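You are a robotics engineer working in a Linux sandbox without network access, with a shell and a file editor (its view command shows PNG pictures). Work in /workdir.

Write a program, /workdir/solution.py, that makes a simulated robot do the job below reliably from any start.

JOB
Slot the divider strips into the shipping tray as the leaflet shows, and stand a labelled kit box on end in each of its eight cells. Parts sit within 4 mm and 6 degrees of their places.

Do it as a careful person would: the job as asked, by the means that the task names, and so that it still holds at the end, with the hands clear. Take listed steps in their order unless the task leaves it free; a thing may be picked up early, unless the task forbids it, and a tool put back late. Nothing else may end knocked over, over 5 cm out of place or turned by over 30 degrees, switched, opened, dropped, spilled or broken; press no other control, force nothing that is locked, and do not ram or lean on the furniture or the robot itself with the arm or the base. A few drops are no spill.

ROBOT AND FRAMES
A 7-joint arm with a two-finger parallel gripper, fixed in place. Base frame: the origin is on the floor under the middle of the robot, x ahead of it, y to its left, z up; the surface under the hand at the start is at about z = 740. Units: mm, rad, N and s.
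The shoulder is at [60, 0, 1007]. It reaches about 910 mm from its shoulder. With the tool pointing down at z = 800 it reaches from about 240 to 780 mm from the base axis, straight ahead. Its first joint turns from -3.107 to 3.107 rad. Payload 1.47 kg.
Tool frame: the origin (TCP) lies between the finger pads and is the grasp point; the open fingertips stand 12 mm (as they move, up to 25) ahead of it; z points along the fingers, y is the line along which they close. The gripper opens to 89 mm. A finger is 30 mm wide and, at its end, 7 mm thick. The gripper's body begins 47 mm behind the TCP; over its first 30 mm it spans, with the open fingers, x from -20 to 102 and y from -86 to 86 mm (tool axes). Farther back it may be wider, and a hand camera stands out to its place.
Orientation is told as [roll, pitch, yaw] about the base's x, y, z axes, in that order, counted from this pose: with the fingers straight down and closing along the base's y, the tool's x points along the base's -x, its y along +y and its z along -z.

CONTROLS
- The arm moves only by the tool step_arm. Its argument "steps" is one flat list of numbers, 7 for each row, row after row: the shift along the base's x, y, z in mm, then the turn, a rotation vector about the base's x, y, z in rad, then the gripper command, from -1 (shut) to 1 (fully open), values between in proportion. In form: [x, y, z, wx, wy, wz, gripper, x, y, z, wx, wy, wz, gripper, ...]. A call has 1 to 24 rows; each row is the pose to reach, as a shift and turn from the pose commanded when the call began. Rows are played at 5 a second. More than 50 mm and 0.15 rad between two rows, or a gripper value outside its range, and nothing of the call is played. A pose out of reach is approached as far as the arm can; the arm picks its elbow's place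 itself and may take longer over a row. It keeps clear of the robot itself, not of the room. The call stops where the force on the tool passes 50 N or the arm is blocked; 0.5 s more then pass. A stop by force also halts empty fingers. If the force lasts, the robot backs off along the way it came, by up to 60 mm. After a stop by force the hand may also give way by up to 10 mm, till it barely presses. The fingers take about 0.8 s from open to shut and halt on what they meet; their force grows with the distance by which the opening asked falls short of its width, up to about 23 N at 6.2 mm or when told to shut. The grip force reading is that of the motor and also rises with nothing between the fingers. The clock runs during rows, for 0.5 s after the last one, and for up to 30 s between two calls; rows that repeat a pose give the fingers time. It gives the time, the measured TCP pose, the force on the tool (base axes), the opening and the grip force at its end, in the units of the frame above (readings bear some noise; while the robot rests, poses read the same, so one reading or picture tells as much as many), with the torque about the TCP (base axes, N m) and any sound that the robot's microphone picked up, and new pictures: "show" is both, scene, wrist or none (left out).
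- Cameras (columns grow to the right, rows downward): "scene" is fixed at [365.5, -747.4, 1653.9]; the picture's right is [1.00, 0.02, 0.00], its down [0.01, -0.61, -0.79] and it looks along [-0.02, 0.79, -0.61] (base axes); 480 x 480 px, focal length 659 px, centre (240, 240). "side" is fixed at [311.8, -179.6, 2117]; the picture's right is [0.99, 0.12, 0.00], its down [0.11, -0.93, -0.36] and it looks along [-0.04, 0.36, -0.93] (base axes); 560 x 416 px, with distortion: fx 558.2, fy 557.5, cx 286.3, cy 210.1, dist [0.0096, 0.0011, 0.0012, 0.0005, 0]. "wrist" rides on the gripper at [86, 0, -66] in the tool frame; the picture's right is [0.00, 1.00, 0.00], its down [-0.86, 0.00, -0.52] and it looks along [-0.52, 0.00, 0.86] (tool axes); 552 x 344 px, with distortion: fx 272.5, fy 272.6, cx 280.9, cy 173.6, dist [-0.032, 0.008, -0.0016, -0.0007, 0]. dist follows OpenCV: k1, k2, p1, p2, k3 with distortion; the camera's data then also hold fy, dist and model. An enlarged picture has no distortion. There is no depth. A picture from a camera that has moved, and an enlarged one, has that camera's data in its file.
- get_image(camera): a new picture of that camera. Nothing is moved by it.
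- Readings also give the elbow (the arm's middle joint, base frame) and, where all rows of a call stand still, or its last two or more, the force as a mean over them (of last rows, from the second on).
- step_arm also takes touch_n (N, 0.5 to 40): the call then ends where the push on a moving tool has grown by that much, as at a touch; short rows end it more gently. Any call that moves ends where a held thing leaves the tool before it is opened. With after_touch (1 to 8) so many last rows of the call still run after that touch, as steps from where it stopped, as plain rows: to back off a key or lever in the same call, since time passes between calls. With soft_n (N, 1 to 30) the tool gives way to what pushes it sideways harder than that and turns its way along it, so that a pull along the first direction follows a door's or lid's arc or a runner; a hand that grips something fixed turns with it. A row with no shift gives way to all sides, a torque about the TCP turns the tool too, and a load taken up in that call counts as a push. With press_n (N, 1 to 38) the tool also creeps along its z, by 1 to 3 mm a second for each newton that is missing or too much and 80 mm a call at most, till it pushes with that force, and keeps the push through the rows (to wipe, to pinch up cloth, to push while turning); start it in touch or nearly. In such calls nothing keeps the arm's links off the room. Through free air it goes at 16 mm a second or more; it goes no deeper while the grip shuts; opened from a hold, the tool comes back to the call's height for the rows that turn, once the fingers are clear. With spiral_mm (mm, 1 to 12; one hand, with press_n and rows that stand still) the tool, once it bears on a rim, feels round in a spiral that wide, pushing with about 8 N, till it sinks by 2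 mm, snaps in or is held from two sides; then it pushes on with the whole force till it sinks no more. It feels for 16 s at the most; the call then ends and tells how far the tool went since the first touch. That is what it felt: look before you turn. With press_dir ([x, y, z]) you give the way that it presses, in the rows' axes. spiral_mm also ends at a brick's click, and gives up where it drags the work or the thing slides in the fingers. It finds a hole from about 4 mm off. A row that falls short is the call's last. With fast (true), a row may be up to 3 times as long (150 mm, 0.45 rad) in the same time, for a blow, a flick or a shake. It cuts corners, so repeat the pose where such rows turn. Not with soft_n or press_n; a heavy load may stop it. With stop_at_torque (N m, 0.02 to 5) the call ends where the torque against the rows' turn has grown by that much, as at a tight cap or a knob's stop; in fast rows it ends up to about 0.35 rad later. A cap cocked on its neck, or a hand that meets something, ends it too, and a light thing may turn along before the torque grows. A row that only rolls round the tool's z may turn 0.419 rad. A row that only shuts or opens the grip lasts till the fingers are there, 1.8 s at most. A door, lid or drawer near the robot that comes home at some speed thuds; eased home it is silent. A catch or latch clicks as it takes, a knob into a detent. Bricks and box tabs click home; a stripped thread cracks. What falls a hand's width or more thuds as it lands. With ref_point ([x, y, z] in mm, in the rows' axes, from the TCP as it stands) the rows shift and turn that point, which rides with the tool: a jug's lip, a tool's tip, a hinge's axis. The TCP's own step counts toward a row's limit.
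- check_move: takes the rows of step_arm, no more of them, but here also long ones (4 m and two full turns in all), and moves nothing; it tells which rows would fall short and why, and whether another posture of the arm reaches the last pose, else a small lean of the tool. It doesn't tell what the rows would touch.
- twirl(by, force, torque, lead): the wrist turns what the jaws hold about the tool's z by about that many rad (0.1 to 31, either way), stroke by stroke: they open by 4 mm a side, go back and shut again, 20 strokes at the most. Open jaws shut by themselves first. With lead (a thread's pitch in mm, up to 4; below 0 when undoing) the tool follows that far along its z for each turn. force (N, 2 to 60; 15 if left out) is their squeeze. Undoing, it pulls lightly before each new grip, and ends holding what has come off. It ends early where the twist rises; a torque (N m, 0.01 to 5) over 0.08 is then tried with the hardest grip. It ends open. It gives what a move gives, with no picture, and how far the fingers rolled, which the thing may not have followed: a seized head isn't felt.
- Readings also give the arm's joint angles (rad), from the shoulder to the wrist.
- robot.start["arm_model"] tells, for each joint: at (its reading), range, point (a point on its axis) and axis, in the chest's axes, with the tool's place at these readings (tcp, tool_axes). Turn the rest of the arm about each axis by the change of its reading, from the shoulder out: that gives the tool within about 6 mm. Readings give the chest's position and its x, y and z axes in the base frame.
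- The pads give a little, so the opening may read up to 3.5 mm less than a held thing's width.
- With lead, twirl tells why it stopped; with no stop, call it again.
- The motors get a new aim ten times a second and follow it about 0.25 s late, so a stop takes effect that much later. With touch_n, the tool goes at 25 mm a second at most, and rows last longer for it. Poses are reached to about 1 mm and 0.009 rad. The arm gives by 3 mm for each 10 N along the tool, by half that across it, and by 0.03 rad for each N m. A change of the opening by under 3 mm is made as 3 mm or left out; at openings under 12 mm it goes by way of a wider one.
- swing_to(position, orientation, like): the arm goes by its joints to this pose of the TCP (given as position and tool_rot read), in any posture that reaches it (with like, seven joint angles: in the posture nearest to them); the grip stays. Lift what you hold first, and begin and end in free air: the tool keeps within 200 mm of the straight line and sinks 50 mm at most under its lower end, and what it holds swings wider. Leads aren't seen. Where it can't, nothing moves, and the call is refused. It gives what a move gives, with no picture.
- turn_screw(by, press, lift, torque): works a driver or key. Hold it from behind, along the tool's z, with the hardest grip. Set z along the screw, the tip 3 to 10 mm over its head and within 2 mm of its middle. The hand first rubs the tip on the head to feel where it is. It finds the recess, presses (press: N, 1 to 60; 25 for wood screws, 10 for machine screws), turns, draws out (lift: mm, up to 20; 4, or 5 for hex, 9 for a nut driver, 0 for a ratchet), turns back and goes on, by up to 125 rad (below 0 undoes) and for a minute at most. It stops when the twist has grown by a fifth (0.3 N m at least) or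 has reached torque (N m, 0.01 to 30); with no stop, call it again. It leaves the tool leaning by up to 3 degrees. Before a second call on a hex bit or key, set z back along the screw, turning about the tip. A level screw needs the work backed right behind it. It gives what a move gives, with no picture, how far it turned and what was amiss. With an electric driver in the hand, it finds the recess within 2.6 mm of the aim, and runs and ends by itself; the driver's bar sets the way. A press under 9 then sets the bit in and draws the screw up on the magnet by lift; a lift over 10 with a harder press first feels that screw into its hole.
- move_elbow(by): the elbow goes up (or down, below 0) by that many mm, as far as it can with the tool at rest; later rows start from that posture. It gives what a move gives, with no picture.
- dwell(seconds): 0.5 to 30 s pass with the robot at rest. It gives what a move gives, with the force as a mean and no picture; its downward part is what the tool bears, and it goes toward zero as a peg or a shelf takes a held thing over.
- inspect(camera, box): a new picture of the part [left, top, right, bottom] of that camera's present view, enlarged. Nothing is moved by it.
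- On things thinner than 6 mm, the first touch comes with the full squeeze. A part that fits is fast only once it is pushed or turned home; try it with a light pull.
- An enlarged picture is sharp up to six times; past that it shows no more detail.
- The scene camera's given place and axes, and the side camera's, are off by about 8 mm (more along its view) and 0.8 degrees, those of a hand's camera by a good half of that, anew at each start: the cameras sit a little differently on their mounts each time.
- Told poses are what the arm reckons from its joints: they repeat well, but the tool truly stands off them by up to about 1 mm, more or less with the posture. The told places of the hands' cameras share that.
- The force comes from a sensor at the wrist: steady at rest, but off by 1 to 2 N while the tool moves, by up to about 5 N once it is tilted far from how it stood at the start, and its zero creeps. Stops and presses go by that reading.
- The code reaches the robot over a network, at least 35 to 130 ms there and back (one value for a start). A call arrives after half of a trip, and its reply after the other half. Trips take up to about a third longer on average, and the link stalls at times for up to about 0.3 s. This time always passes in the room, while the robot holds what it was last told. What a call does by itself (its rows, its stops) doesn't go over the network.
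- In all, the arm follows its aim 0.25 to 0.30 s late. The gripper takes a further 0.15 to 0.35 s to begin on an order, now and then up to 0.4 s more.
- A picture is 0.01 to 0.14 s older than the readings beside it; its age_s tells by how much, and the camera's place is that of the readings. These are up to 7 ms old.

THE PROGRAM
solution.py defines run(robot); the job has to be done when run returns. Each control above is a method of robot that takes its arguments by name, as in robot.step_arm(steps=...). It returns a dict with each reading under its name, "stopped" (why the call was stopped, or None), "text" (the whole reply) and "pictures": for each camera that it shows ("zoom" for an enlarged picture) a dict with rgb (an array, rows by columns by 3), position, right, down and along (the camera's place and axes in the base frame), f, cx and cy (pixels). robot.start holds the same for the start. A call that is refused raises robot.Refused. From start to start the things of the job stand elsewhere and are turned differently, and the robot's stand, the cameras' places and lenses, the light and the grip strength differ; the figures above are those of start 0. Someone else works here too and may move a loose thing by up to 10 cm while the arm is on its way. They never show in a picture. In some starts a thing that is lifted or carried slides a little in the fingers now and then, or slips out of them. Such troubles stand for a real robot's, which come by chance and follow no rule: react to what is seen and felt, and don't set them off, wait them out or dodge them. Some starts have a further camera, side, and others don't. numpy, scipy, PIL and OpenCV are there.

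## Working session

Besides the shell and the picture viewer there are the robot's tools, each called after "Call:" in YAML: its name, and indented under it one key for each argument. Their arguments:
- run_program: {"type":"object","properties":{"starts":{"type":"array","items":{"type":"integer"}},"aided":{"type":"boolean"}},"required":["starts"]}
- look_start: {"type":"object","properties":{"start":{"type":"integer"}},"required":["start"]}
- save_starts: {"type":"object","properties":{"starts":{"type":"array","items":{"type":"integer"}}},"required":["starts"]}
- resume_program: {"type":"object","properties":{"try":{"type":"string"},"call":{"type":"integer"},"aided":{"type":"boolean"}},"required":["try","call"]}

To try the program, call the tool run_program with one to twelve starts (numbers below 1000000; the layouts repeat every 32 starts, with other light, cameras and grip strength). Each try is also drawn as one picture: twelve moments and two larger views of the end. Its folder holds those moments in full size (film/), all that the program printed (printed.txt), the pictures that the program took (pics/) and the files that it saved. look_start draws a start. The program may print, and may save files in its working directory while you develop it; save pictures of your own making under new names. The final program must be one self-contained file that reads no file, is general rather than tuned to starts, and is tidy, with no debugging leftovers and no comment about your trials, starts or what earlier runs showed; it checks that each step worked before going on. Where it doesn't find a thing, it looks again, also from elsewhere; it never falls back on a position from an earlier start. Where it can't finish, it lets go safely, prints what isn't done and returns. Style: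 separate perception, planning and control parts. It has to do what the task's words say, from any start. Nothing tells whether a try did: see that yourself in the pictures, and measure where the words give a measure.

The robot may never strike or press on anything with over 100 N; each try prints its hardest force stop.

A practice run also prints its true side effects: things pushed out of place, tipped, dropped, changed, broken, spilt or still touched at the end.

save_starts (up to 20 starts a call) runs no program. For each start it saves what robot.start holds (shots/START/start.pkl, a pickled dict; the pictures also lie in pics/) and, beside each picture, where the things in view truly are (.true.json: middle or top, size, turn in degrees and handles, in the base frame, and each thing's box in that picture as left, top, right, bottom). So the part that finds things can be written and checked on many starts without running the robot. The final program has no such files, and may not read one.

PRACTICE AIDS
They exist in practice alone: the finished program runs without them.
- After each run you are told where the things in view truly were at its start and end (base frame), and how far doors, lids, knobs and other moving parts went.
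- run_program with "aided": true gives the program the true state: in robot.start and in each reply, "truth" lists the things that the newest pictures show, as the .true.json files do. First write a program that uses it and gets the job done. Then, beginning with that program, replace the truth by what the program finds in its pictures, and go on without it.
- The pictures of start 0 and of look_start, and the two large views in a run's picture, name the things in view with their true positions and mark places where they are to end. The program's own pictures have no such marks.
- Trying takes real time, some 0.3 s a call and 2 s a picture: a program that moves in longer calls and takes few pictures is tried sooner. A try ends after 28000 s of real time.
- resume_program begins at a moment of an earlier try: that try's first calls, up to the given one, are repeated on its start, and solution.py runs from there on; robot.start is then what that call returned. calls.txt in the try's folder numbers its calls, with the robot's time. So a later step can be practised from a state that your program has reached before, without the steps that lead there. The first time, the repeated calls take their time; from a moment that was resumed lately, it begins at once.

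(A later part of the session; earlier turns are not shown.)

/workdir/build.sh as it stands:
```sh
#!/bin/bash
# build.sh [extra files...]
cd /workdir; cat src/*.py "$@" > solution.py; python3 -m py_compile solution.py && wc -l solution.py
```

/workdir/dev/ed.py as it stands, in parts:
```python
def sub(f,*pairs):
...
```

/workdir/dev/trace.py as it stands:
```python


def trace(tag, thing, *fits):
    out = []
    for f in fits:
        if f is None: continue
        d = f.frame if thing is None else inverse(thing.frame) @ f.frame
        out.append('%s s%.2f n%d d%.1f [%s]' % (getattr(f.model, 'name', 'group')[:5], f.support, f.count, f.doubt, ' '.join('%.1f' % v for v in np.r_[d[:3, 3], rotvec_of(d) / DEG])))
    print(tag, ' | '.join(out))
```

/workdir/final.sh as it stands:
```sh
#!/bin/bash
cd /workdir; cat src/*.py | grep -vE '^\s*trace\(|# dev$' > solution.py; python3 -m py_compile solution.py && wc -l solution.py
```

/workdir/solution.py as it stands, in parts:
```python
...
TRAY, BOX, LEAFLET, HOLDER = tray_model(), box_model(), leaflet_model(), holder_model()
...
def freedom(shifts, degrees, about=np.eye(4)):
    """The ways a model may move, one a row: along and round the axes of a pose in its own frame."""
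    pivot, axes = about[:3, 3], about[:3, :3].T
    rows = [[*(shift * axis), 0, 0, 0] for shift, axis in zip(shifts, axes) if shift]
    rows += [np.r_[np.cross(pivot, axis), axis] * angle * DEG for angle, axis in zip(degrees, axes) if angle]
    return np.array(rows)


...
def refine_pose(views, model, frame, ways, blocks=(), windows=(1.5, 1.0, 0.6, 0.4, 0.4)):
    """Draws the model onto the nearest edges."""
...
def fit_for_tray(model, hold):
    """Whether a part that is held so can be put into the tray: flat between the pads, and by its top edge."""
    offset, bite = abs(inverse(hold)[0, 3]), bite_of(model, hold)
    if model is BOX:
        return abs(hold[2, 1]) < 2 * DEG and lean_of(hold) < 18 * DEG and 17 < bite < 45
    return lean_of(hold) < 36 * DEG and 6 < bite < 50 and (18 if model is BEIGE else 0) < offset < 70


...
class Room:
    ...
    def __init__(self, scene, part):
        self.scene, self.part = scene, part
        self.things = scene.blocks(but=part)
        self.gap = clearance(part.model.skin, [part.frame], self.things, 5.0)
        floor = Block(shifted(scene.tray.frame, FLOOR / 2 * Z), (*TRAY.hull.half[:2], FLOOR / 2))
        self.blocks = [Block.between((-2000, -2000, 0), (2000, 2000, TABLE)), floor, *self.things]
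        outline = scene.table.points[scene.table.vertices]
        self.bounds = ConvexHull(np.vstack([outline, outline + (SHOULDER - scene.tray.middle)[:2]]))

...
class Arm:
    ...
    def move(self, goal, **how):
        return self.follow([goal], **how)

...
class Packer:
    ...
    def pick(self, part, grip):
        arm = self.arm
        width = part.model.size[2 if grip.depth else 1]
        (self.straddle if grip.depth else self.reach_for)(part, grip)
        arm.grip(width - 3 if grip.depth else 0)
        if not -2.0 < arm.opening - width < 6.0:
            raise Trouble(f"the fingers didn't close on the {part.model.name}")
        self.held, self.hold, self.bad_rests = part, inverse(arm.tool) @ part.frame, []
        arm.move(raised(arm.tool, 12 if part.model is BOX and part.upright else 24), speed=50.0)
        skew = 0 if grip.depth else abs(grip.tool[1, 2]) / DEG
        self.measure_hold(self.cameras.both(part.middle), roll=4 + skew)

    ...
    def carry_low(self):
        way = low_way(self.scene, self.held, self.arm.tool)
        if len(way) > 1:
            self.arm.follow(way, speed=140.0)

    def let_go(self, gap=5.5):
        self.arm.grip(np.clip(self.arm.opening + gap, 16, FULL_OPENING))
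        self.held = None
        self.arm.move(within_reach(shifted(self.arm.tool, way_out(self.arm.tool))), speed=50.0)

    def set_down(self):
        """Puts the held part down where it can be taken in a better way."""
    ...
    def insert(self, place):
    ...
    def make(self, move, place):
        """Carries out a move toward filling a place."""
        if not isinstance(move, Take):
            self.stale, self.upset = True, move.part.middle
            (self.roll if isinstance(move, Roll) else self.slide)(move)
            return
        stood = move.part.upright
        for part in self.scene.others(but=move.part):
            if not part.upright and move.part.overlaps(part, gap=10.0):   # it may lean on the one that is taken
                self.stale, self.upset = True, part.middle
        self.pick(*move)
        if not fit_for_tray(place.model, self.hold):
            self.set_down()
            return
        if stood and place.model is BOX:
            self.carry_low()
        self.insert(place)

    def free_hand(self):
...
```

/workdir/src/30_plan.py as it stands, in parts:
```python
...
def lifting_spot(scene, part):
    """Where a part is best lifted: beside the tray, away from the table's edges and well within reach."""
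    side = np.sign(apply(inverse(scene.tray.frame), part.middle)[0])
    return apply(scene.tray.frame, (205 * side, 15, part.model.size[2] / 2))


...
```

```bash
cd /workdir && cp -r src keep/src_068b && grep -n "lifting_spot\|low_way\|carry_low\|stood" src/*.py && grep -n -B2 -A3 "return fit$" src/27_scene.py && cat dev/ed.py && grep -ln "lifting_spot\|low_way\|carry_low" dev/*.py
```

```text
src/30_plan.py:84:def lifting_spot(scene, part):
src/30_plan.py:90:def low_way(scene, box, tool):
src/30_plan.py:92:    way = (lifting_spot(scene, box) - box.middle) * (1, 1, 0)
src/36_moves.py:241:    start, spot = part.middle, next(iter(clear_spots(room)), lifting_spot(room.scene, part))
src/36_moves.py:279:        distance = np.linalg.norm(room.part.middle - lifting_spot(scene, room.part))
src/50_job.py:190:    def carry_low(self):
src/50_job.py:191:        way = low_way(self.scene, self.held, self.arm.tool)
src/50_job.py:380:        stood = move.part.upright
src/50_job.py:388:        if stood and place.model is BOX:
src/50_job.py:389:            self.carry_low()
217-        fit = refine_pose(views, place.model, rough, freedom((8, 8, 10), (2, 4, 3), top), blocks)
218-        trace("at place", target, fit)
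219:        return fit
220-
221-    def miss(self, place, fit):
222-        """The shift that would bring a part's middle to that of its place."""
def sub(f,*pairs):
    import glob
    f=glob.glob('/workdir/src/'+f+'*')[0] if f[0].isdigit() else f
    s=open(f).read()
    for a,b in zip(pairs[::2],pairs[1::2]):
        if isinstance(a,tuple):
            i=s.index(a[0]); j=s.index(a[1],i) if a[1] else len(s); s=s[:i]+b+s[j:]
        else:
            assert s.count(a)==1,(f,a,s.count(a)); s=s.replace(a,b)
    open(f,'w').write(s)
```

```bash
cd /workdir && python3 - <<'E'
exec(open('/workdir/dev/ed.py').read())
s=open('src/30_plan.py').read()
i=s.index('def lifting_spot'); print(repr(s[-80:]))
s=s[:i]
open('src/30_plan.py','w').write(s)
sub('36','lifting_spot(room.scene, part))','room.scene.tray.middle)',
    'lifting_spot(scene, room.part))','scene.tray.middle)')
sub('50',('    def carry_low(self):','    def let_go('),'',
    '        stood = move.part.upright\n','',
    '''        if not fit_for_tray(place.model, self.hold):
            self.set_down()
            return
        if stood and place.model is BOX:
            self.carry_low()
        self.insert(place)
''','''        if fit_for_tray(place.model, self.hold):
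            self.insert(place)
        else:
            self.set_down()
''',
    '12 if part.model is BOX and part.upright else 24','24')
sub('27','''        fit = refine_pose(views, place.model, rough, freedom((8, 8, 10), (2, 4, 3), top), blocks)
        trace("at place", target, fit)
        return fit
''','''        return refine_pose(views, place.model, rough, freedom((8, 8, 10), (2, 4, 3), top), blocks)
''')
E
tail -5 src/30_plan.py | cat -A | cut -c1-60; ./final.sh; python3 -m pyflakes solution.py 2>&1 | head; ./build.sh dev/trace.py dev/harness.py; df -h /workdir | tail -1; du -sh runs
```

```text
'locks, margin):\n            break\n        steps.append(step)\n    return steps\n\n\n'
    axes = pointing_down(bearing(point) + twisted) @ turn(Y 
    camera = pose(axes=axes) @ camera_on_tool$
    return within_reach(pose(point - apply(camera, (0, -0.09
$
$
2286 solution.py
python3.13: No module named pyflakes
2376 solution.py
/dev/vda        252G  3.7G   78G   5% /
2.2G	runs
```

Call:
run_program:
  starts: [16,35,36,41,77,103,111,112,115,140,142,144]
  aided: true

```text
start 16: the program ran to its end; ended at 805 s after 494 calls; force stops 0; side effects: none; picture: runs/069_start16/film.png
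truly, at the start (base frame, mm): shipping tray middle [472.0, 348.0, 775.0], turned -45.0 degrees; white divider strip middle [670.0, 42.0, 789.0], turned -13.0 degrees; beige divider strip middle [684.0, 101.0, 789.0], turned -13.0 degrees; beige divider strip middle [698.0, 159.0, 789.0], turned -13.0 degrees; beige divider strip middle [711.0, 217.0, 789.0], turned -13.0 degrees; labelled kit box middle [234.0, 402.0, 815.0], turned -47.0 degrees; labelled kit box middle [292.0, 448.0, 815.0], turned -39.0 degrees; labelled kit box middle [354.0, 510.0, 815.0], turned -63.0 degrees; labelled kit box middle [503.0, 587.0, 815.0], turned -28.0 degrees; labelled kit box middle [142.0, 505.0, 815.0], turned -41.0 degrees; labelled kit box middle [203.0, 565.0, 815.0], turned -55.0 degrees; labelled kit box middle [233.0, 636.0, 815.0], turned -51.0 degrees; labelled kit box middle [386.0, 689.0, 815.0], turned -33.0 degrees
truly, at the end (base frame, mm): shipping tray middle [472.0, 349.0, 775.0], turned -45.0 degrees; white divider strip middle [472.0, 349.0, 791.0], turned 45.0 degrees; beige divider strip middle [437.0, 313.0, 791.0], turned -45.0 degrees; beige divider strip middle [472.0, 349.0, 791.0], turned -45.0 degrees; beige divider strip middle [508.0, 384.0, 791.0], turned 135.0 degrees; labelled kit box middle [418.0, 369.0, 820.0], turned -46.0 degrees; labelled kit box middle [453.0, 404.0, 820.0], turned -45.0 degrees; labelled kit box middle [489.0, 440.0, 820.0], turned -45.0 degrees; labelled kit box middle [564.0, 363.0, 820.0], turned -45.0 degrees; labelled kit box middle [527.0, 327.0, 820.0], turned -45.0 degrees; labelled kit box middle [382.0, 336.0, 820.0], turned -45.0 degrees; labelled kit box middle [457.0, 259.0, 820.0], turned -45.0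 degrees; labelled kit box middle [493.0, 293.0, 820.0], turned -45.0 degrees

start 35: the program ran to its end; ended at 665 s after 420 calls; force stops 0; side effects: none; picture: runs/069_start35/film.png
truly, at the start (base frame, mm): shipping tray middle [482.0, 255.0, 775.0], turned -29.0 degrees; white divider strip middle [624.0, 14.0, 789.0], turned -51.0 degrees; beige divider strip middle [671.0, 52.0, 789.0], turned -51.0 degrees; beige divider strip middle [718.0, 89.0, 789.0], turned -51.0 degrees; beige divider strip middle [764.0, 127.0, 789.0], turned -51.0 degrees; labelled kit box middle [255.0, 332.0, 815.0], turned -35.0 degrees; labelled kit box middle [295.0, 399.0, 815.0], turned -45.0 degrees; labelled kit box middle [360.0, 440.0, 815.0], turned -47.0 degrees; labelled kit box middle [444.0, 516.0, 815.0], turned -34.0 degrees; labelled kit box middle [126.0, 463.0, 815.0], turned -32.0 degrees; labelled kit box middle [229.0, 502.0, 815.0], turned -45.0 degrees; labelled kit box middle [284.0, 553.0, 815.0], turned -43.0 degrees; labelled kit box middle [398.0, 677.0, 815.0], turned -62.0 degrees
truly, at the end (base frame, mm): shipping tray middle [482.0, 255.0, 775.0], turned -29.0 degrees; white divider strip middle [482.0, 256.0, 791.0], turned 61.0 degrees; beige divider strip middle [506.0, 299.0, 791.0], turned -29.0 degrees; beige divider strip middle [482.0, 256.0, 791.0], turned -29.0 degrees; beige divider strip middle [457.0, 212.0, 791.0], turned 151.0 degrees; labelled kit box middle [422.0, 260.0, 820.0], turned -30.0 degrees; labelled kit box middle [448.0, 303.0, 820.0], turned -30.0 degrees; labelled kit box middle [473.0, 347.0, 820.0], turned -29.0 degrees; labelled kit box middle [399.0, 216.0, 820.0],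 turned -28.0 degrees; labelled kit box middle [516.0, 206.0, 820.0], turned -29.0 degrees; labelled kit box middle [566.0, 295.0, 820.0], turned -29.0 degrees; labelled kit box middle [541.0, 252.0, 820.0], turned -29.0 degrees; labelled kit box middle [494.0, 164.0, 820.0], turned -29.0 degrees; leaflet middle [774.0, 331.0, 873.0], turned -44.0 degrees

start 36: the program ran to its end; ended at 1328 s after 726 calls; force stops 0; side effects: none; picture: runs/069_start36/film.png
truly, at the start (base frame, mm): shipping tray middle [470.0, 316.0, 775.0], turned -42.0 degrees; white divider strip middle [591.0, 72.0, 789.0], turned -56.0 degrees; beige divider strip middle [640.0, 106.0, 789.0], turned -56.0 degrees; beige divider strip middle [690.0, 139.0, 789.0], turned -56.0 degrees; beige divider strip middle [739.0, 173.0, 789.0], turned -56.0 degrees; labelled kit box middle [267.0, 412.0, 815.0], turned -43.0 degrees; labelled kit box middle [330.0, 449.0, 815.0], turned -32.0 degrees; labelled kit box middle [378.0, 503.0, 815.0], turned -42.0 degrees; labelled kit box middle [460.0, 586.0, 815.0], turned -55.0 degrees; labelled kit box middle [144.0, 526.0, 815.0], turned -27.0 degrees; labelled kit box middle [204.0, 575.0, 815.0], turned -51.0 degrees; labelled kit box middle [280.0, 644.0, 815.0], turned -46.0 degrees; labelled kit box middle [354.0, 683.0, 815.0], turned 141.0 degrees; strip holder middle [665.0, 123.0, 751.0], turned -56.0 degrees
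truly, at the end (base frame, mm): shipping tray middle [475.0, 316.0, 775.0], turned -43.0 degrees; white divider strip middle [475.0, 316.0, 791.0], turned 48.0 degrees; beige divider strip middle [509.0, 354.0, 791.0], turned -43.0 degrees; beige divider strip middle [475.0, 315.0, 791.0], turned -43.0 degrees; beige divider strip middle [442.0, 279.0, 791.0], turned 137.0 degrees; labelled kit box middle [386.0, 299.0, 820.0], turned -42.0 degrees; labelled kit box middle [421.0, 333.0, 820.0], turned -42.0 degrees; labelled kit box middle [487.0, 406.0, 820.0], turned -42.0 degrees; labelled kit box middle [453.0, 373.0, 820.0], turned -41.0 degrees; labelled kit box middle [465.0, 225.0, 820.0], turned -42.0 degrees; labelled kit box middle [566.0, 335.0, 820.0], turned -42.0 degrees; labelled kit box middle [531.0, 295.0, 820.0], turned -43.0 degrees; labelled kit box middle [496.0, 261.0, 820.0], turned -43.0 degrees

start 41: the program ran to its end; ended at 673 s after 417 calls; force stops 0; side effects: none; picture: runs/069_start41/film.png
truly, at the start (base frame, mm): shipping tray middle [495.0, 270.0, 775.0], turned -47.0 degrees; white divider strip middle [647.0, -30.0, 789.0], turned -15.0 degrees; beige divider strip middle [663.0, 28.0, 789.0], turned -15.0 degrees; beige divider strip middle [678.0, 85.0, 789.0], turned -15.0 degrees; beige divider strip middle [694.0, 143.0, 789.0], turned -15.0 degrees; labelled kit box middle [233.0, 321.0, 815.0], turned -38.0 degrees; labelled kit box middle [333.0, 390.0, 815.0], turned -42.0 degrees; labelled kit box middle [378.0, 457.0, 815.0], turned -49.0 degrees; labelled kit box middle [476.0, 538.0, 815.0], turned -55.0 degrees; labelled kit box middle [153.0, 443.0, 815.0], turned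 -20.0 degrees; labelled kit box middle [213.0, 502.0, 815.0], turned -51.0 degrees; labelled kit box middle [322.0, 569.0, 815.0], turned -28.0 degrees; labelled kit box middle [378.0, 677.0, 815.0], turned 160.0 degrees; leaflet middle [739.0, 381.0, 873.0], turned -47.0 degrees; strip holder middle [670.0, 57.0, 751.0], turned -15.0 degrees
truly, at the end (base frame, mm): shipping tray middle [495.0, 271.0, 775.0], turned -47.0 degrees; white divider strip middle [495.0, 272.0, 791.0], turned 42.0 degrees; beige divider strip middle [459.0, 237.0, 791.0], turned -47.0 degrees; beige divider strip middle [495.0, 271.0, 791.0], turned -48.0 degrees; beige divider strip middle [533.0, 305.0, 791.0], turned -47.0 degrees; labelled kit box middle [404.0, 261.0, 820.0], turned -47.0 degrees; labelled kit box middle [515.0, 361.0, 820.0], turned -47.0 degrees; labelled kit box middle [478.0, 330.0, 820.0], turned -47.0 degrees; labelled kit box middle [441.0, 293.0, 820.0], turned -48.0 degrees; labelled kit box middle [512.0, 217.0, 820.0], turned -47.0 degrees; labelled kit box middle [550.0, 249.0, 820.0], turned -49.0 degrees; labelled kit box middle [586.0, 284.0, 820.0], turned -48.0 degrees; labelled kit box middle [474.0, 182.0, 820.0], turned -48.0 degrees; leaflet middle [739.0, 381.0, 873.0], turned -47.0 degrees

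start 77: the program ran to its end; ended at 692 s after 427 calls; force stops 0; side effects: none; picture: runs/069_start77/film.png
truly, at the start (base frame, mm): shipping tray middle [520.0, 214.0, 775.0], turned -42.0 degrees; white divider strip middle [653.0, -35.0, 789.0], turned -50.0 degrees; beige divider strip middle [699.0, 4.0, 789.0], turned -50.0 degrees; beige divider strip middle [745.0, 42.0, 789.0], turned -50.0 degrees; beige divider strip middle [791.0, 81.0, 789.0], turned -50.0 degrees; labelled kit box middle [294.0, 290.0, 815.0], turned -49.0 degrees; labelled kit box middle [345.0, 375.0, 815.0], turned -45.0 degrees; labelled kit box middle [407.0, 420.0, 815.0], turned -35.0 degrees; labelled kit box middle [518.0, 472.0, 815.0], turned -46.0 degrees; labelled kit box middle [207.0, 394.0, 815.0], turned -25.0 degrees; labelled kit box middle [260.0, 454.0, 815.0], turned -46.0 degrees; labelled kit box middle [276.0, 531.0, 815.0], turned -38.0 degrees; labelled kit box middle [491.0, 610.0, 815.0], turned 79.0 degrees; strip holder middle [722.0, 23.0, 751.0], turned -50.0 degrees
truly, at the end (base frame, mm): shipping tray middle [521.0, 214.0, 775.0], turned -41.0 degrees; white divider strip middle [521.0, 215.0, 791.0], turned 48.0 degrees; beige divider strip middle [554.0, 252.0, 791.0], turned -41.0 degrees; beige divider strip middle [521.0, 214.0, 791.0], turned -41.0 degrees; beige divider strip middle [488.0, 177.0, 791.0], turned 139.0 degrees; labelled kit box middle [463.0, 229.0, 820.0], turned -41.0 degrees; labelled kit box middle [498.0, 270.0, 820.0], turned -42.0 degrees; labelled kit box middle [531.0, 306.0, 820.0], turned -41.0 degrees; labelled kit box middle [433.0, 193.0, 820.0], turned -42.0 degrees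; labelled kit box middle [578.0, 199.0, 820.0], turned -41.0 degrees; labelled kit box middle [612.0, 235.0, 820.0], turned -42.0 degrees; labelled kit box middle [544.0, 162.0, 820.0], turned -40.0 degrees; labelled kit box middle [513.0, 125.0, 820.0], turned -41.0 degrees; leaflet middle [776.0, 324.0, 873.0], turned -46.0 degrees

start 103: the program ran to its end; ended at 887 s after 527 calls; force stops 0; side effects: none; picture: runs/069_start103/film.png
truly, at the start (base frame, mm): shipping tray middle [450.0, 303.0, 775.0], turned -46.0 degrees; white divider strip middle [593.0, 3.0, 789.0], turned -51.0 degrees; beige divider strip middle [640.0, 41.0, 789.0], turned -51.0 degrees; beige divider strip middle [686.0, 79.0, 789.0], turned -51.0 degrees; beige divider strip middle [733.0, 116.0, 789.0], turned -51.0 degrees; labelled kit box middle [211.0, 355.0, 815.0], turned -45.0 degrees; labelled kit box middle [264.0, 432.0, 815.0], turned -44.0 degrees; labelled kit box middle [337.0, 460.0, 815.0], turned -36.0 degrees; labelled kit box middle [423.0, 574.0, 815.0], turned -31.0 degrees; labelled kit box middle [115.0, 465.0, 815.0], turned -26.0 degrees; labelled kit box middle [188.0, 527.0, 815.0], turned -45.0 degrees; labelled kit box middle [253.0, 596.0, 815.0], turned -52.0 degrees; labelled kit box middle [346.0, 683.0, 815.0], turned 45.0 degrees; strip holder middle [663.0, 60.0, 751.0], turned -51.0 degrees
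truly, at the end (base frame, mm): shipping tray middle [451.0, 304.0, 775.0], turned -46.0 degrees; white divider strip middle [451.0, 304.0, 791.0], turned 44.0 degrees; beige divider strip middle [487.0, 338.0, 791.0], turned -46.0 degrees; beige divider strip middle [451.0, 305.0, 791.0], turned -46.0 degrees; beige divider strip middle [415.0, 270.0, 791.0], turned -46.0 degrees; labelled kit box middle [397.0, 324.0, 820.0], turned -46.0 degrees; labelled kit box middle [432.0, 360.0, 820.0], turned -48.0 degrees; labelled kit box middle [469.0, 395.0, 820.0], turned -46.0 degrees; labelled kit box middle [359.0, 289.0, 820.0], turned -46.0 degrees; labelled kit box middle [470.0, 248.0, 820.0], turned -46.0 degrees; labelled kit box middle [543.0, 317.0, 820.0], turned -46.0 degrees; labelled kit box middle [507.0, 283.0, 820.0], turned -46.0 degrees; labelled kit box middle [434.0, 212.0, 820.0], turned -45.0 degrees; leaflet middle [711.0, 399.0, 873.0], turned -45.0 degrees

start 111: the program ran to its end; ended at 670 s after 419 calls; force stops 0; side effects: none; picture: runs/069_start111/film.png
truly, at the start (base frame, mm): shipping tray middle [417.0, 283.0, 775.0], turned -42.0 degrees; white divider strip middle [557.0, 0.0, 789.0], turned -36.0 degrees; beige divider strip middle [592.0, 48.0, 789.0], turned -36.0 degrees; beige divider strip middle [627.0, 97.0, 789.0], turned -36.0 degrees; beige divider strip middle [663.0, 145.0, 789.0], turned -36.0 degrees; labelled kit box middle [153.0, 365.0, 815.0], turned -53.0 degrees; labelled kit box middle [207.0, 448.0, 815.0], turned -38.0 degrees; labelled kit box middle [264.0, 490.0, 815.0], turned -37.0 degrees; labelled kit box middle [343.0, 532.0, 815.0], turned -21.0 degrees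; labelled kit box middle [36.0, 487.0, 815.0], turned -36.0 degrees; labelled kit box middle [117.0, 535.0, 815.0], turned -48.0 degrees; labelled kit box middle [172.0, 595.0, 815.0], turned -45.0 degrees; labelled kit box middle [256.0, 633.0, 815.0], turned -36.0 degrees; leaflet middle [630.0, 416.0, 873.0], turned -47.0 degrees
truly, at the end (base frame, mm): shipping tray middle [418.0, 284.0, 775.0], turned -42.0 degrees; white divider strip middle [418.0, 284.0, 791.0], turned 47.0 degrees; beige divider strip middle [384.0, 247.0, 791.0], turned -43.0 degrees; beige divider strip middle [452.0, 321.0, 791.0], turned -42.0 degrees; beige divider strip middle [419.0, 284.0, 791.0], turned -42.0 degrees; labelled kit box middle [327.0, 266.0, 820.0], turned -42.0 degrees; labelled kit box middle [362.0, 303.0, 820.0], turned -43.0 degrees; labelled kit box middle [431.0, 375.0, 820.0], turned -43.0 degrees; labelled kit box middle [395.0, 339.0, 820.0], turned -43.0 degrees; labelled kit box middle [408.0, 192.0, 820.0], turned -43.0 degrees; labelled kit box middle [475.0, 268.0, 820.0], turned -43.0 degrees; labelled kit box middle [439.0, 229.0, 820.0], turned -42.0 degrees; labelled kit box middle [508.0, 304.0, 820.0], turned -42.0 degrees; leaflet middle [630.0, 416.0, 873.0], turned -47.0 degrees

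start 112: the program ran to its end; ended at 633 s after 412 calls; force stops 0; side effects: none; picture: runs/069_start112/film.png
truly, at the start (base frame, mm): shipping tray middle [472.0, 348.0, 775.0], turned -45.0 degrees; white divider strip middle [670.0, 42.0, 789.0], turned -13.0 degrees; beige divider strip middle [684.0, 101.0, 789.0], turned -13.0 degrees; beige divider strip middle [698.0, 159.0, 789.0], turned -13.0 degrees; beige divider strip middle [711.0, 217.0, 789.0], turned -13.0 degrees; labelled kit box middle [234.0, 402.0, 815.0], turned -47.0 degrees; labelled kit box middle [292.0, 448.0, 815.0], turned -39.0 degrees; labelled kit box middle [354.0, 510.0, 815.0], turned -63.0 degrees; labelled kit box middle [503.0, 587.0, 815.0], turned -28.0 degrees; labelled kit box middle [142.0, 505.0, 815.0], turned -41.0 degrees; labelled kit box middle [203.0, 565.0, 815.0], turned -55.0 degrees; labelled kit box middle [233.0, 636.0, 815.0], turned -51.0 degrees; labelled kit box middle [386.0, 689.0, 815.0], turned -33.0 degrees
truly, at the end (base frame, mm): shipping tray middle [473.0, 348.0, 775.0], turned -45.0 degrees; white divider strip middle [473.0, 348.0, 791.0], turned 44.0 degrees; beige divider strip middle [438.0, 313.0, 791.0], turned -45.0 degrees; beige divider strip middle [473.0, 348.0, 791.0], turned -45.0 degrees; beige divider strip middle [508.0, 383.0, 791.0], turned 135.0 degrees; labelled kit box middle [418.0, 368.0, 820.0], turned -47.0 degrees; labelled kit box middle [455.0, 403.0, 820.0], turned -45.0 degrees; labelled kit box middle [489.0, 439.0, 820.0], turned -45.0 degrees; labelled kit box middle [564.0, 363.0, 820.0], turned -46.0 degrees; labelled kit box middle [528.0, 327.0, 820.0], turned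 -47.0 degrees; labelled kit box middle [382.0, 334.0, 820.0], turned -45.0 degrees; labelled kit box middle [492.0, 292.0, 820.0], turned -46.0 degrees; labelled kit box middle [457.0, 257.0, 820.0], turned -46.0 degrees

start 115: the program ran to its end; ended at 650 s after 412 calls; force stops 0; side effects: none; picture: runs/069_start115/film.png
truly, at the start (base frame, mm): shipping tray middle [446.0, 300.0, 775.0], turned -43.0 degrees; white divider strip middle [556.0, 61.0, 789.0], turned -66.0 degrees; beige divider strip middle [611.0, 85.0, 789.0], turned -66.0 degrees; beige divider strip middle [666.0, 109.0, 789.0], turned -66.0 degrees; beige divider strip middle [721.0, 133.0, 789.0], turned -66.0 degrees; labelled kit box middle [236.0, 378.0, 815.0], turned -49.0 degrees; labelled kit box middle [281.0, 451.0, 815.0], turned -45.0 degrees; labelled kit box middle [324.0, 502.0, 815.0], turned -45.0 degrees; labelled kit box middle [475.0, 554.0, 815.0], turned -23.0 degrees; labelled kit box middle [116.0, 458.0, 815.0], turned -45.0 degrees; labelled kit box middle [157.0, 558.0, 815.0], turned -49.0 degrees; labelled kit box middle [227.0, 582.0, 815.0], turned -49.0 degrees; labelled kit box middle [350.0, 646.0, 815.0], turned -50.0 degrees
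truly, at the end (base frame, mm): shipping tray middle [446.0, 299.0, 775.0], turned -43.0 degrees; white divider strip middle [447.0, 299.0, 791.0], turned 47.0 degrees; beige divider strip middle [481.0, 336.0, 791.0], turned -42.0 degrees; beige divider strip middle [446.0, 299.0, 791.0], turned -42.0 degrees; beige divider strip middle [413.0, 262.0, 791.0], turned -43.0 degrees; labelled kit box middle [458.0, 390.0, 820.0], turned -42.0 degrees; labelled kit box middle [424.0, 351.0, 820.0], turned -42.0 degrees; labelled kit box middle [390.0, 318.0, 820.0], turned -43.0 degrees; labelled kit box middle [356.0, 279.0, 820.0], turned -43.0 degrees; labelled kit box middle [503.0, 280.0, 820.0], turned -43.0 degrees; labelled kit box middle [435.0, 206.0, 820.0], turned -43.0 degrees; labelled kit box middle [537.0, 318.0, 820.0], turned -42.0 degrees; labelled kit box middle [469.0, 244.0, 820.0], turned -44.0 degrees; leaflet middle [737.0, 359.0, 873.0], turned -46.0 degrees

start 140: the program ran to its end; ended at 1886 s after 934 calls; force stops 0; side effects: none; picture: runs/069_start140/film.png
truly, at the start (base frame, mm): shipping tray middle [463.0, 283.0, 775.0], turned -49.0 degrees; white divider strip middle [568.0, 46.0, 789.0], turned -52.0 degrees; beige divider strip middle [615.0, 83.0, 789.0], turned -52.0 degrees; beige divider strip middle [662.0, 120.0, 789.0], turned -52.0 degrees; beige divider strip middle [709.0, 158.0, 789.0], turned -52.0 degrees; labelled kit box middle [219.0, 384.0, 815.0], turned -63.0 degrees; labelled kit box middle [297.0, 423.0, 815.0], turned -34.0 degrees; labelled kit box middle [351.0, 478.0, 815.0], turned -47.0 degrees; labelled kit box middle [406.0, 550.0, 815.0], turned -63.0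 degrees; labelled kit box middle [115.0, 484.0, 815.0], turned -38.0 degrees; labelled kit box middle [152.0, 559.0, 815.0], turned -36.0 degrees; labelled kit box middle [224.0, 601.0, 815.0], turned -51.0 degrees; labelled kit box middle [294.0, 629.0, 815.0], turned -38.0 degrees
truly, at the end (base frame, mm): shipping tray middle [464.0, 285.0, 775.0], turned -49.0 degrees; white divider strip middle [464.0, 285.0, 791.0], turned 41.0 degrees; beige divider strip middle [502.0, 317.0, 791.0], turned -49.0 degrees; beige divider strip middle [464.0, 285.0, 791.0], turned -49.0 degrees; beige divider strip middle [426.0, 253.0, 791.0], turned -49.0 degrees; labelled kit box middle [410.0, 310.0, 820.0], turned -51.0 degrees; labelled kit box middle [487.0, 374.0, 820.0], turned -49.0 degrees; labelled kit box middle [448.0, 342.0, 820.0], turned -50.0 degrees; labelled kit box middle [374.0, 277.0, 820.0], turned -50.0 degrees; labelled kit box middle [441.0, 195.0, 820.0], turned -50.0 degrees; labelled kit box middle [517.0, 261.0, 820.0], turned -49.0 degrees; labelled kit box middle [478.0, 227.0, 820.0], turned -49.0 degrees; labelled kit box middle [556.0, 294.0, 820.0], turned -50.0 degrees; leaflet middle [710.0, 402.0, 873.0], turned -47.0 degrees; strip holder middle [638.0, 101.0, 751.0], turned -52.0 degrees

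start 142: the program ran to its end; ended at 663 s after 421 calls; force stops 0; side effects: none; picture: runs/069_start142/film.png
truly, at the start (base frame, mm): shipping tray middle [367.0, 314.0, 775.0], turned -44.0 degrees; white divider strip middle [486.0, 49.0, 789.0], turned -40.0 degrees; beige divider strip middle [525.0, 95.0, 789.0], turned -40.0 degrees; beige divider strip middle [564.0, 141.0, 789.0], turned -40.0 degrees; beige divider strip middle [602.0, 187.0, 789.0], turned -40.0 degrees; labelled kit box middle [141.0, 349.0, 815.0], turned -41.0 degrees; labelled kit box middle [183.0, 462.0, 815.0], turned -51.0 degrees; labelled kit box middle [232.0, 520.0, 815.0], turned -44.0 degrees; labelled kit box middle [274.0, 585.0, 815.0], turned -66.0 degrees; labelled kit box middle [47.0, 463.0, 815.0], turned -49.0 degrees; labelled kit box middle [79.0, 562.0, 815.0], turned -65.0 degrees; labelled kit box middle [124.0, 638.0, 815.0], turned -52.0 degrees; labelled kit box middle [329.0, 662.0, 815.0], turned -71.0 degrees
truly, at the end (base frame, mm): shipping tray middle [367.0, 313.0, 775.0], turned -43.0 degrees; white divider strip middle [367.0, 314.0, 791.0], turned 47.0 degrees; beige divider strip middle [333.0, 277.0, 791.0], turned -43.0 degrees; beige divider strip middle [401.0, 350.0, 791.0], turned -43.0 degrees; beige divider strip middle [367.0, 313.0, 791.0], turned -43.0 degrees; labelled kit box middle [379.0, 405.0, 820.0], turned -43.0 degrees; labelled kit box middle [345.0, 369.0, 820.0], turned -43.0 degrees; labelled kit box middle [311.0, 330.0, 820.0], turned -42.0 degrees; labelled kit box middle [277.0, 294.0, 820.0], turned -43.0 degrees; labelled kit box middle [457.0, 332.0, 820.0], turned -42.0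 degrees; labelled kit box middle [391.0, 258.0, 820.0], turned -42.0 degrees; labelled kit box middle [356.0, 223.0, 820.0], turned -43.0 degrees; labelled kit box middle [425.0, 294.0, 820.0], turned -43.0 degrees; leaflet middle [583.0, 451.0, 873.0], turned -43.0 degrees; strip holder middle [544.0, 118.0, 751.0], turned -40.0 degrees

start 144: the program ran to its end; ended at 762 s after 490 calls; force stops 0; side effects: none; picture: runs/069_start144/film.png
truly, at the start (base frame, mm): shipping tray middle [472.0, 348.0, 775.0], turned -45.0 degrees; white divider strip middle [670.0, 42.0, 789.0], turned -13.0 degrees; beige divider strip middle [684.0, 101.0, 789.0], turned -13.0 degrees; beige divider strip middle [698.0, 159.0, 789.0], turned -13.0 degrees; beige divider strip middle [711.0, 217.0, 789.0], turned -13.0 degrees; labelled kit box middle [234.0, 402.0, 815.0], turned -47.0 degrees; labelled kit box middle [292.0, 448.0, 815.0], turned -39.0 degrees; labelled kit box middle [354.0, 510.0, 815.0], turned -63.0 degrees; labelled kit box middle [503.0, 587.0, 815.0], turned -28.0 degrees; labelled kit box middle [142.0, 505.0, 815.0], turned -41.0 degrees; labelled kit box middle [203.0, 565.0, 815.0], turned -55.0 degrees; labelled kit box middle [233.0, 636.0, 815.0], turned -51.0 degrees; labelled kit box middle [386.0, 689.0, 815.0], turned -33.0 degrees; strip holder middle [691.0, 130.0, 751.0], turned -13.0 degrees; leaflet middle [752.0, 425.0, 873.0], turned -46.0 degrees
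truly, at the end (base frame, mm): shipping tray middle [473.0, 349.0, 775.0], turned -46.0 degrees; white divider strip middle [473.0, 349.0, 791.0], turned 45.0 degrees; beige divider strip middle [437.0, 314.0, 791.0], turned -46.0 degrees; beige divider strip middle [474.0, 349.0, 791.0], turned -46.0 degrees; beige divider strip middle [509.0, 384.0, 791.0], turned 134.0 degrees; labelled kit box middle [419.0, 369.0, 820.0], turned -47.0 degrees; labelled kit box middle [454.0, 406.0, 820.0], turned -45.0 degrees; labelled kit box middle [490.0, 440.0, 820.0], turned -46.0 degrees; labelled kit box middle [565.0, 362.0, 820.0], turned -46.0 degrees; labelled kit box middle [527.0, 329.0, 820.0], turned -47.0 degrees; labelled kit box middle [382.0, 334.0, 820.0], turned -47.0 degrees; labelled kit box middle [495.0, 293.0, 820.0], turned -47.0 degrees; labelled kit box middle [455.0, 258.0, 820.0], turned -46.0 degrees
```

```bash
cd /workdir && for d in runs/069_*; do echo "== $d"; grep -E "Looking again|Not done|heard" $d/printed.txt | sed -E 's/\] \[.*heard/] heard/' | cut -c1-130; done; cat dev/ends.py | head -40
```

```text
== runs/069_start103
Looking again: the arm stopped in row 5: the held thing left the tool; the commanded pose is now the measured one.
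  #393 t636 [273.4, 430.0, 1058.6] heard: thud
Looking again: the arm stopped in row 8: the held thing left the tool; the commanded pose is now the measured one.
  #435 t724 [324.3, 400.6, 1058.3] heard: thud
Looking again: the arm stopped in row 6: the held thing left the tool; the commanded pose is now the measured one.
== runs/069_start111
== runs/069_start112
== runs/069_start115
== runs/069_start140
Looking again: the arm stopped in row 5: the held thing left the tool; the commanded pose is now the measured one.
Looking again: the arm stopped in row 5: the held thing left the tool; the commanded pose is now the measured one.
Looking again: the arm stopped in row 7: the held thing left the tool; the commanded pose is now the measured one.
== runs/069_start142
== runs/069_start144
  #311 t485 [353.6, 537.4, 1045.1] heard: thud
Looking again: the arm stopped in row 8: the held thing left the tool; the commanded pose is now the measured one.
== runs/069_start16
  #354 t560 [233.6, 633.7, 1036.2] heard: thud
Looking again: the arm stopped in row 7: the held thing left the tool; the commanded pose is now the measured one.
== runs/069_start35
== runs/069_start36
Looking again: the arm stopped in row 7: the held thing left the tool; the commanded pose is now the measured one.
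  #406 t696 [142.3, 525.6, 1050.6] heard: thud
Looking again: the arm stopped in row 8: the held thing left the tool; the commanded pose is now the measured one.
Looking again: the arm stopped in row 5: the held thing left the tool; the commanded pose is now the measured one.
== runs/069_start41
== runs/069_start77
import sys,glob
from PIL import Image
import numpy as np
fs=[sorted(glob.glob(d+'/film/*.png'))[-1] for a in sys.argv[2:] for d in sorted(glob.glob(f'/workdir/runs/{a}*'))]
box=eval(sys.argv[1])
from PIL import ImageDraw
ims=[]
for f in fs:
    im=Image.open(f).convert('RGB'); s=im.size[1]/480
    im=im.crop([int(v*s) for v in box]).resize((400,int(400*(box[3]-box[1])/(box[2]-box[0]))),Image.LANCZOS); ImageDraw.Draw(im).text((3,3),f.split('/')[-3],fill=(255,255,0)); ims.append(im)
cols=min(4,len(ims)); w,h=ims[0].size; M=Image.new('RGB',(w*cols,h*-(-len(ims)//cols)))
for k,im in enumerate(ims): M.paste(im,(k%cols*w,k//cols*h))
M.save('/workdir/viz/a.png'); print(Image.open(fs[0]).size,M.size)
```

```bash
cd /workdir && cp -r src keep/src_069 && ./final.sh && grep -nE "trace|truth|pickle|open\(|# dev" solution.py; awk 'length>120' solution.py; python3 - <<'E'
import ast,re
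s=open('/workdir/solution.py').read(); t=ast.parse(s)
names=[n.name for n in ast.walk(t) if isinstance(n,(ast.FunctionDef,ast.ClassDef))]+[x.id for n in t.body if isinstance(n,ast.Assign) for g in n.targets for x in ast.walk(g) if isinstance(x,ast.Name)]
print('unused:',[n for n in set(names) if len(re.findall(r'\b'+n+r'\b',s))<2])
E
md5sum solution.py; cp solution.py keep/final_070.py
```

```text
2286 solution.py
679:    doubt = np.sqrt(np.trace(level_shifts @ np.linalg.solve(stiffness, level_shifts.T)))
unused: []
bb2a992042181c0712adccfd56cc606e  solution.py
```

Call:
run_program:
  starts: [160,166]

```text
start 160: the program ran to its end; ended at 722 s after 435 calls; force stops 0; side effects: none; picture: runs/070_start160/film.png
truly, at the start (base frame, mm): shipping tray middle [355.0, 355.0, 775.0], turned -45.0 degrees; white divider strip middle [497.0, 24.0, 789.0], turned -26.0 degrees; beige divider strip middle [523.0, 78.0, 789.0], turned -26.0 degrees; beige divider strip middle [549.0, 132.0, 789.0], turned -26.0 degrees; beige divider strip middle [575.0, 186.0, 789.0], turned -26.0 degrees; labelled kit box middle [132.0, 364.0, 815.0], turned -38.0 degrees; labelled kit box middle [184.0, 471.0, 815.0], turned -47.0 degrees; labelled kit box middle [233.0, 534.0, 815.0], turned -44.0 degrees; labelled kit box middle [325.0, 629.0, 815.0], turned -72.0 degrees; labelled kit box middle [13.0, 532.0, 815.0], turned -51.0 degrees; labelled kit box middle [53.0, 587.0, 815.0], turned -47.0 degrees; labelled kit box middle [125.0, 631.0, 815.0], turned -59.0 degrees; labelled kit box middle [210.0, 713.0, 815.0], turned -64.0 degrees; strip holder middle [536.0, 105.0, 751.0], turned -26.0 degrees
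truly, at the end (base frame, mm): shipping tray middle [355.0, 356.0, 775.0], turned -45.0 degrees; white divider strip middle [355.0, 357.0, 791.0], turned 44.0 degrees; beige divider strip middle [319.0, 321.0, 791.0], turned 135.0 degrees; beige divider strip middle [355.0, 356.0, 791.0], turned 135.0 degrees; beige divider strip middle [390.0, 391.0, 791.0], turned 134.0 degrees; labelled kit box middle [300.0, 378.0, 820.0], turned -45.0 degrees; labelled kit box middle [371.0, 448.0, 820.0], turned -46.0 degrees; labelled kit box middle [335.0, 413.0, 820.0], turned -44.0 degrees; labelled kit box middle [264.0, 343.0, 820.0], turned -46.0 degrees; labelled kit box middle [374.0, 302.0, 820.0], turned -45.0 degrees; labelled kit box middle [410.0, 335.0, 820.0], turned -47.0 degrees; labelled kit box middle [445.0, 371.0, 820.0], turned -45.0 degrees; labelled kit box middle [339.0, 266.0, 820.0], turned -45.0 degrees; leaflet middle [637.0, 411.0, 873.0], turned -44.0 degrees
The four strips and the eight boxes are in the tray.

start 166: the program ran to its end; ended at 673 s after 419 calls; force stops 0; side effects: none; picture: runs/070_start166/film.png
truly, at the start (base frame, mm): shipping tray middle [536.0, 257.0, 775.0], turned -47.0 degrees; white divider strip middle [607.0, -2.0, 789.0], turned -67.0 degrees; beige divider strip middle [662.0, 22.0, 789.0], turned -67.0 degrees; beige divider strip middle [717.0, 45.0, 789.0], turned -67.0 degrees; beige divider strip middle [772.0, 69.0, 789.0], turned -67.0 degrees; labelled kit box middle [299.0, 322.0, 815.0], turned -40.0 degrees; labelled kit box middle [362.0, 365.0, 815.0], turned -41.0 degrees; labelled kit box middle [409.0, 429.0, 815.0], turned -43.0 degrees; labelled kit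 box middle [558.0, 485.0, 815.0], turned -59.0 degrees; labelled kit box middle [167.0, 399.0, 815.0], turned -51.0 degrees; labelled kit box middle [232.0, 457.0, 815.0], turned -32.0 degrees; labelled kit box middle [292.0, 531.0, 815.0], turned -60.0 degrees; labelled kit box middle [394.0, 620.0, 815.0], turned 18.0 degrees; strip holder middle [689.0, 34.0, 751.0], turned -67.0 degrees
truly, at the end (base frame, mm): shipping tray middle [537.0, 257.0, 775.0], turned -48.0 degrees; white divider strip middle [537.0, 258.0, 791.0], turned 42.0 degrees; beige divider strip middle [573.0, 291.0, 791.0], turned -48.0 degrees; beige divider strip middle [537.0, 257.0, 791.0], turned -48.0 degrees; beige divider strip middle [500.0, 224.0, 791.0], turned 132.0 degrees; labelled kit box middle [446.0, 245.0, 820.0], turned -49.0 degrees; labelled kit box middle [556.0, 347.0, 820.0], turned -47.0 degrees; labelled kit box middle [519.0, 314.0, 820.0], turned -48.0 degrees; labelled kit box middle [482.0, 281.0, 820.0], turned -49.0 degrees; labelled kit box middle [554.0, 203.0, 820.0], turned -47.0 degrees; labelled kit box middle [627.0, 269.0, 820.0], turned -48.0 degrees; labelled kit box middle [590.0, 236.0, 820.0], turned -48.0 degrees; labelled kit box middle [518.0, 169.0, 820.0], turned -48.0 degrees
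The four strips and the eight boxes are in the tray.
```

View /workdir/runs/070_start160/film.png

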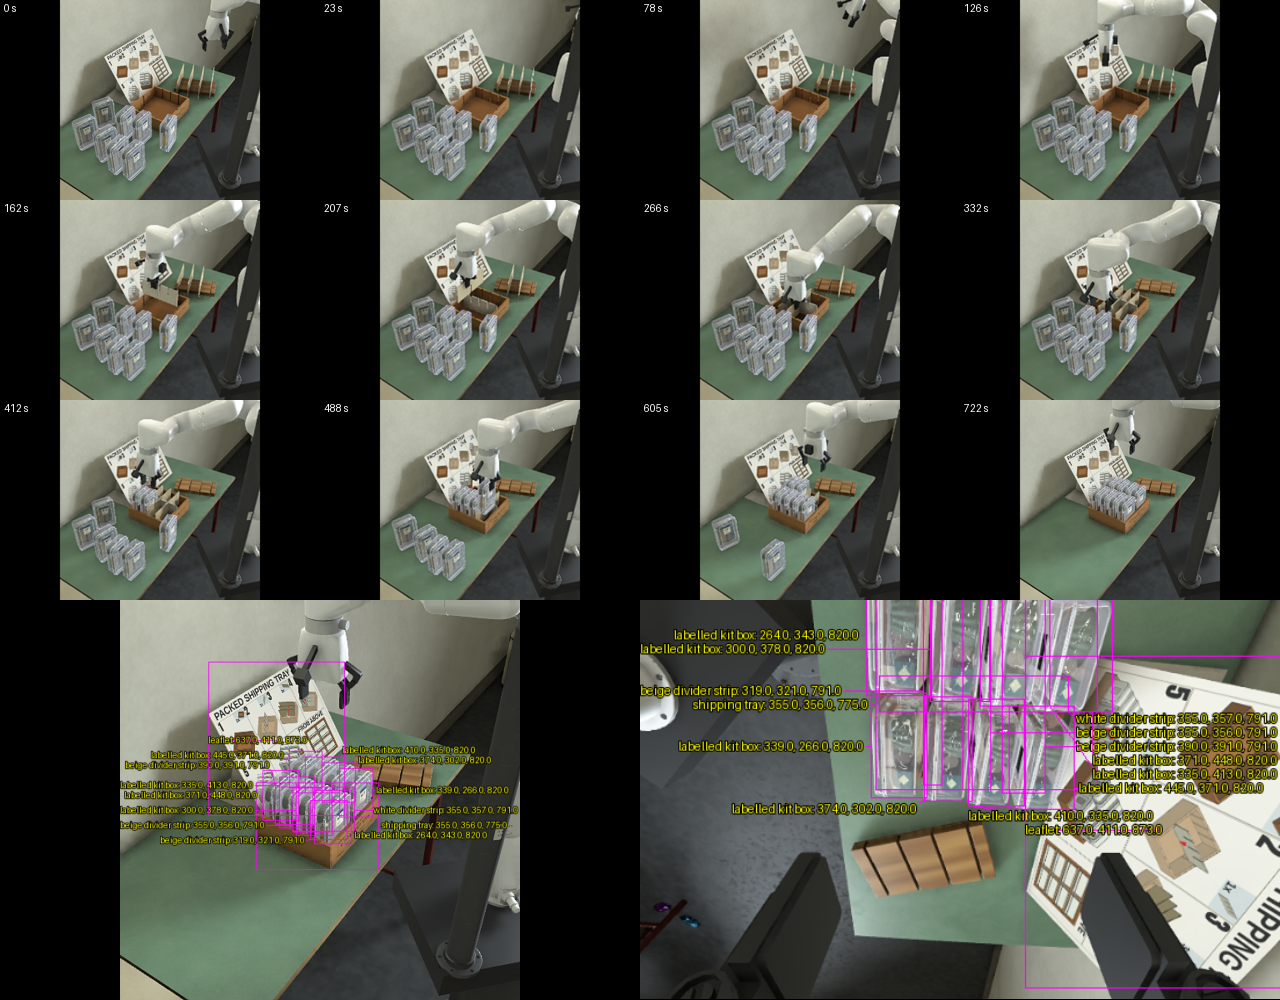

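```bash
cd /workdir && ls runs/070_start160 runs/070_start160/film; ls runs/070_start160/pics | tail -4
```

```text
runs/070_start160:
calls.txt
film
film.png
pics
printed.txt
solution.py

runs/070_start160/film:
00_0s.png
01_23s.png
02_78s.png
03_126s.png
04_162s.png
05_207s.png
06_266s.png
07_332s.png
08_412s.png
09_488s.png
10_605s.png
11_722s.png
473_zoom.json
473_zoom.png
474_zoom.json
474_zoom.png
```

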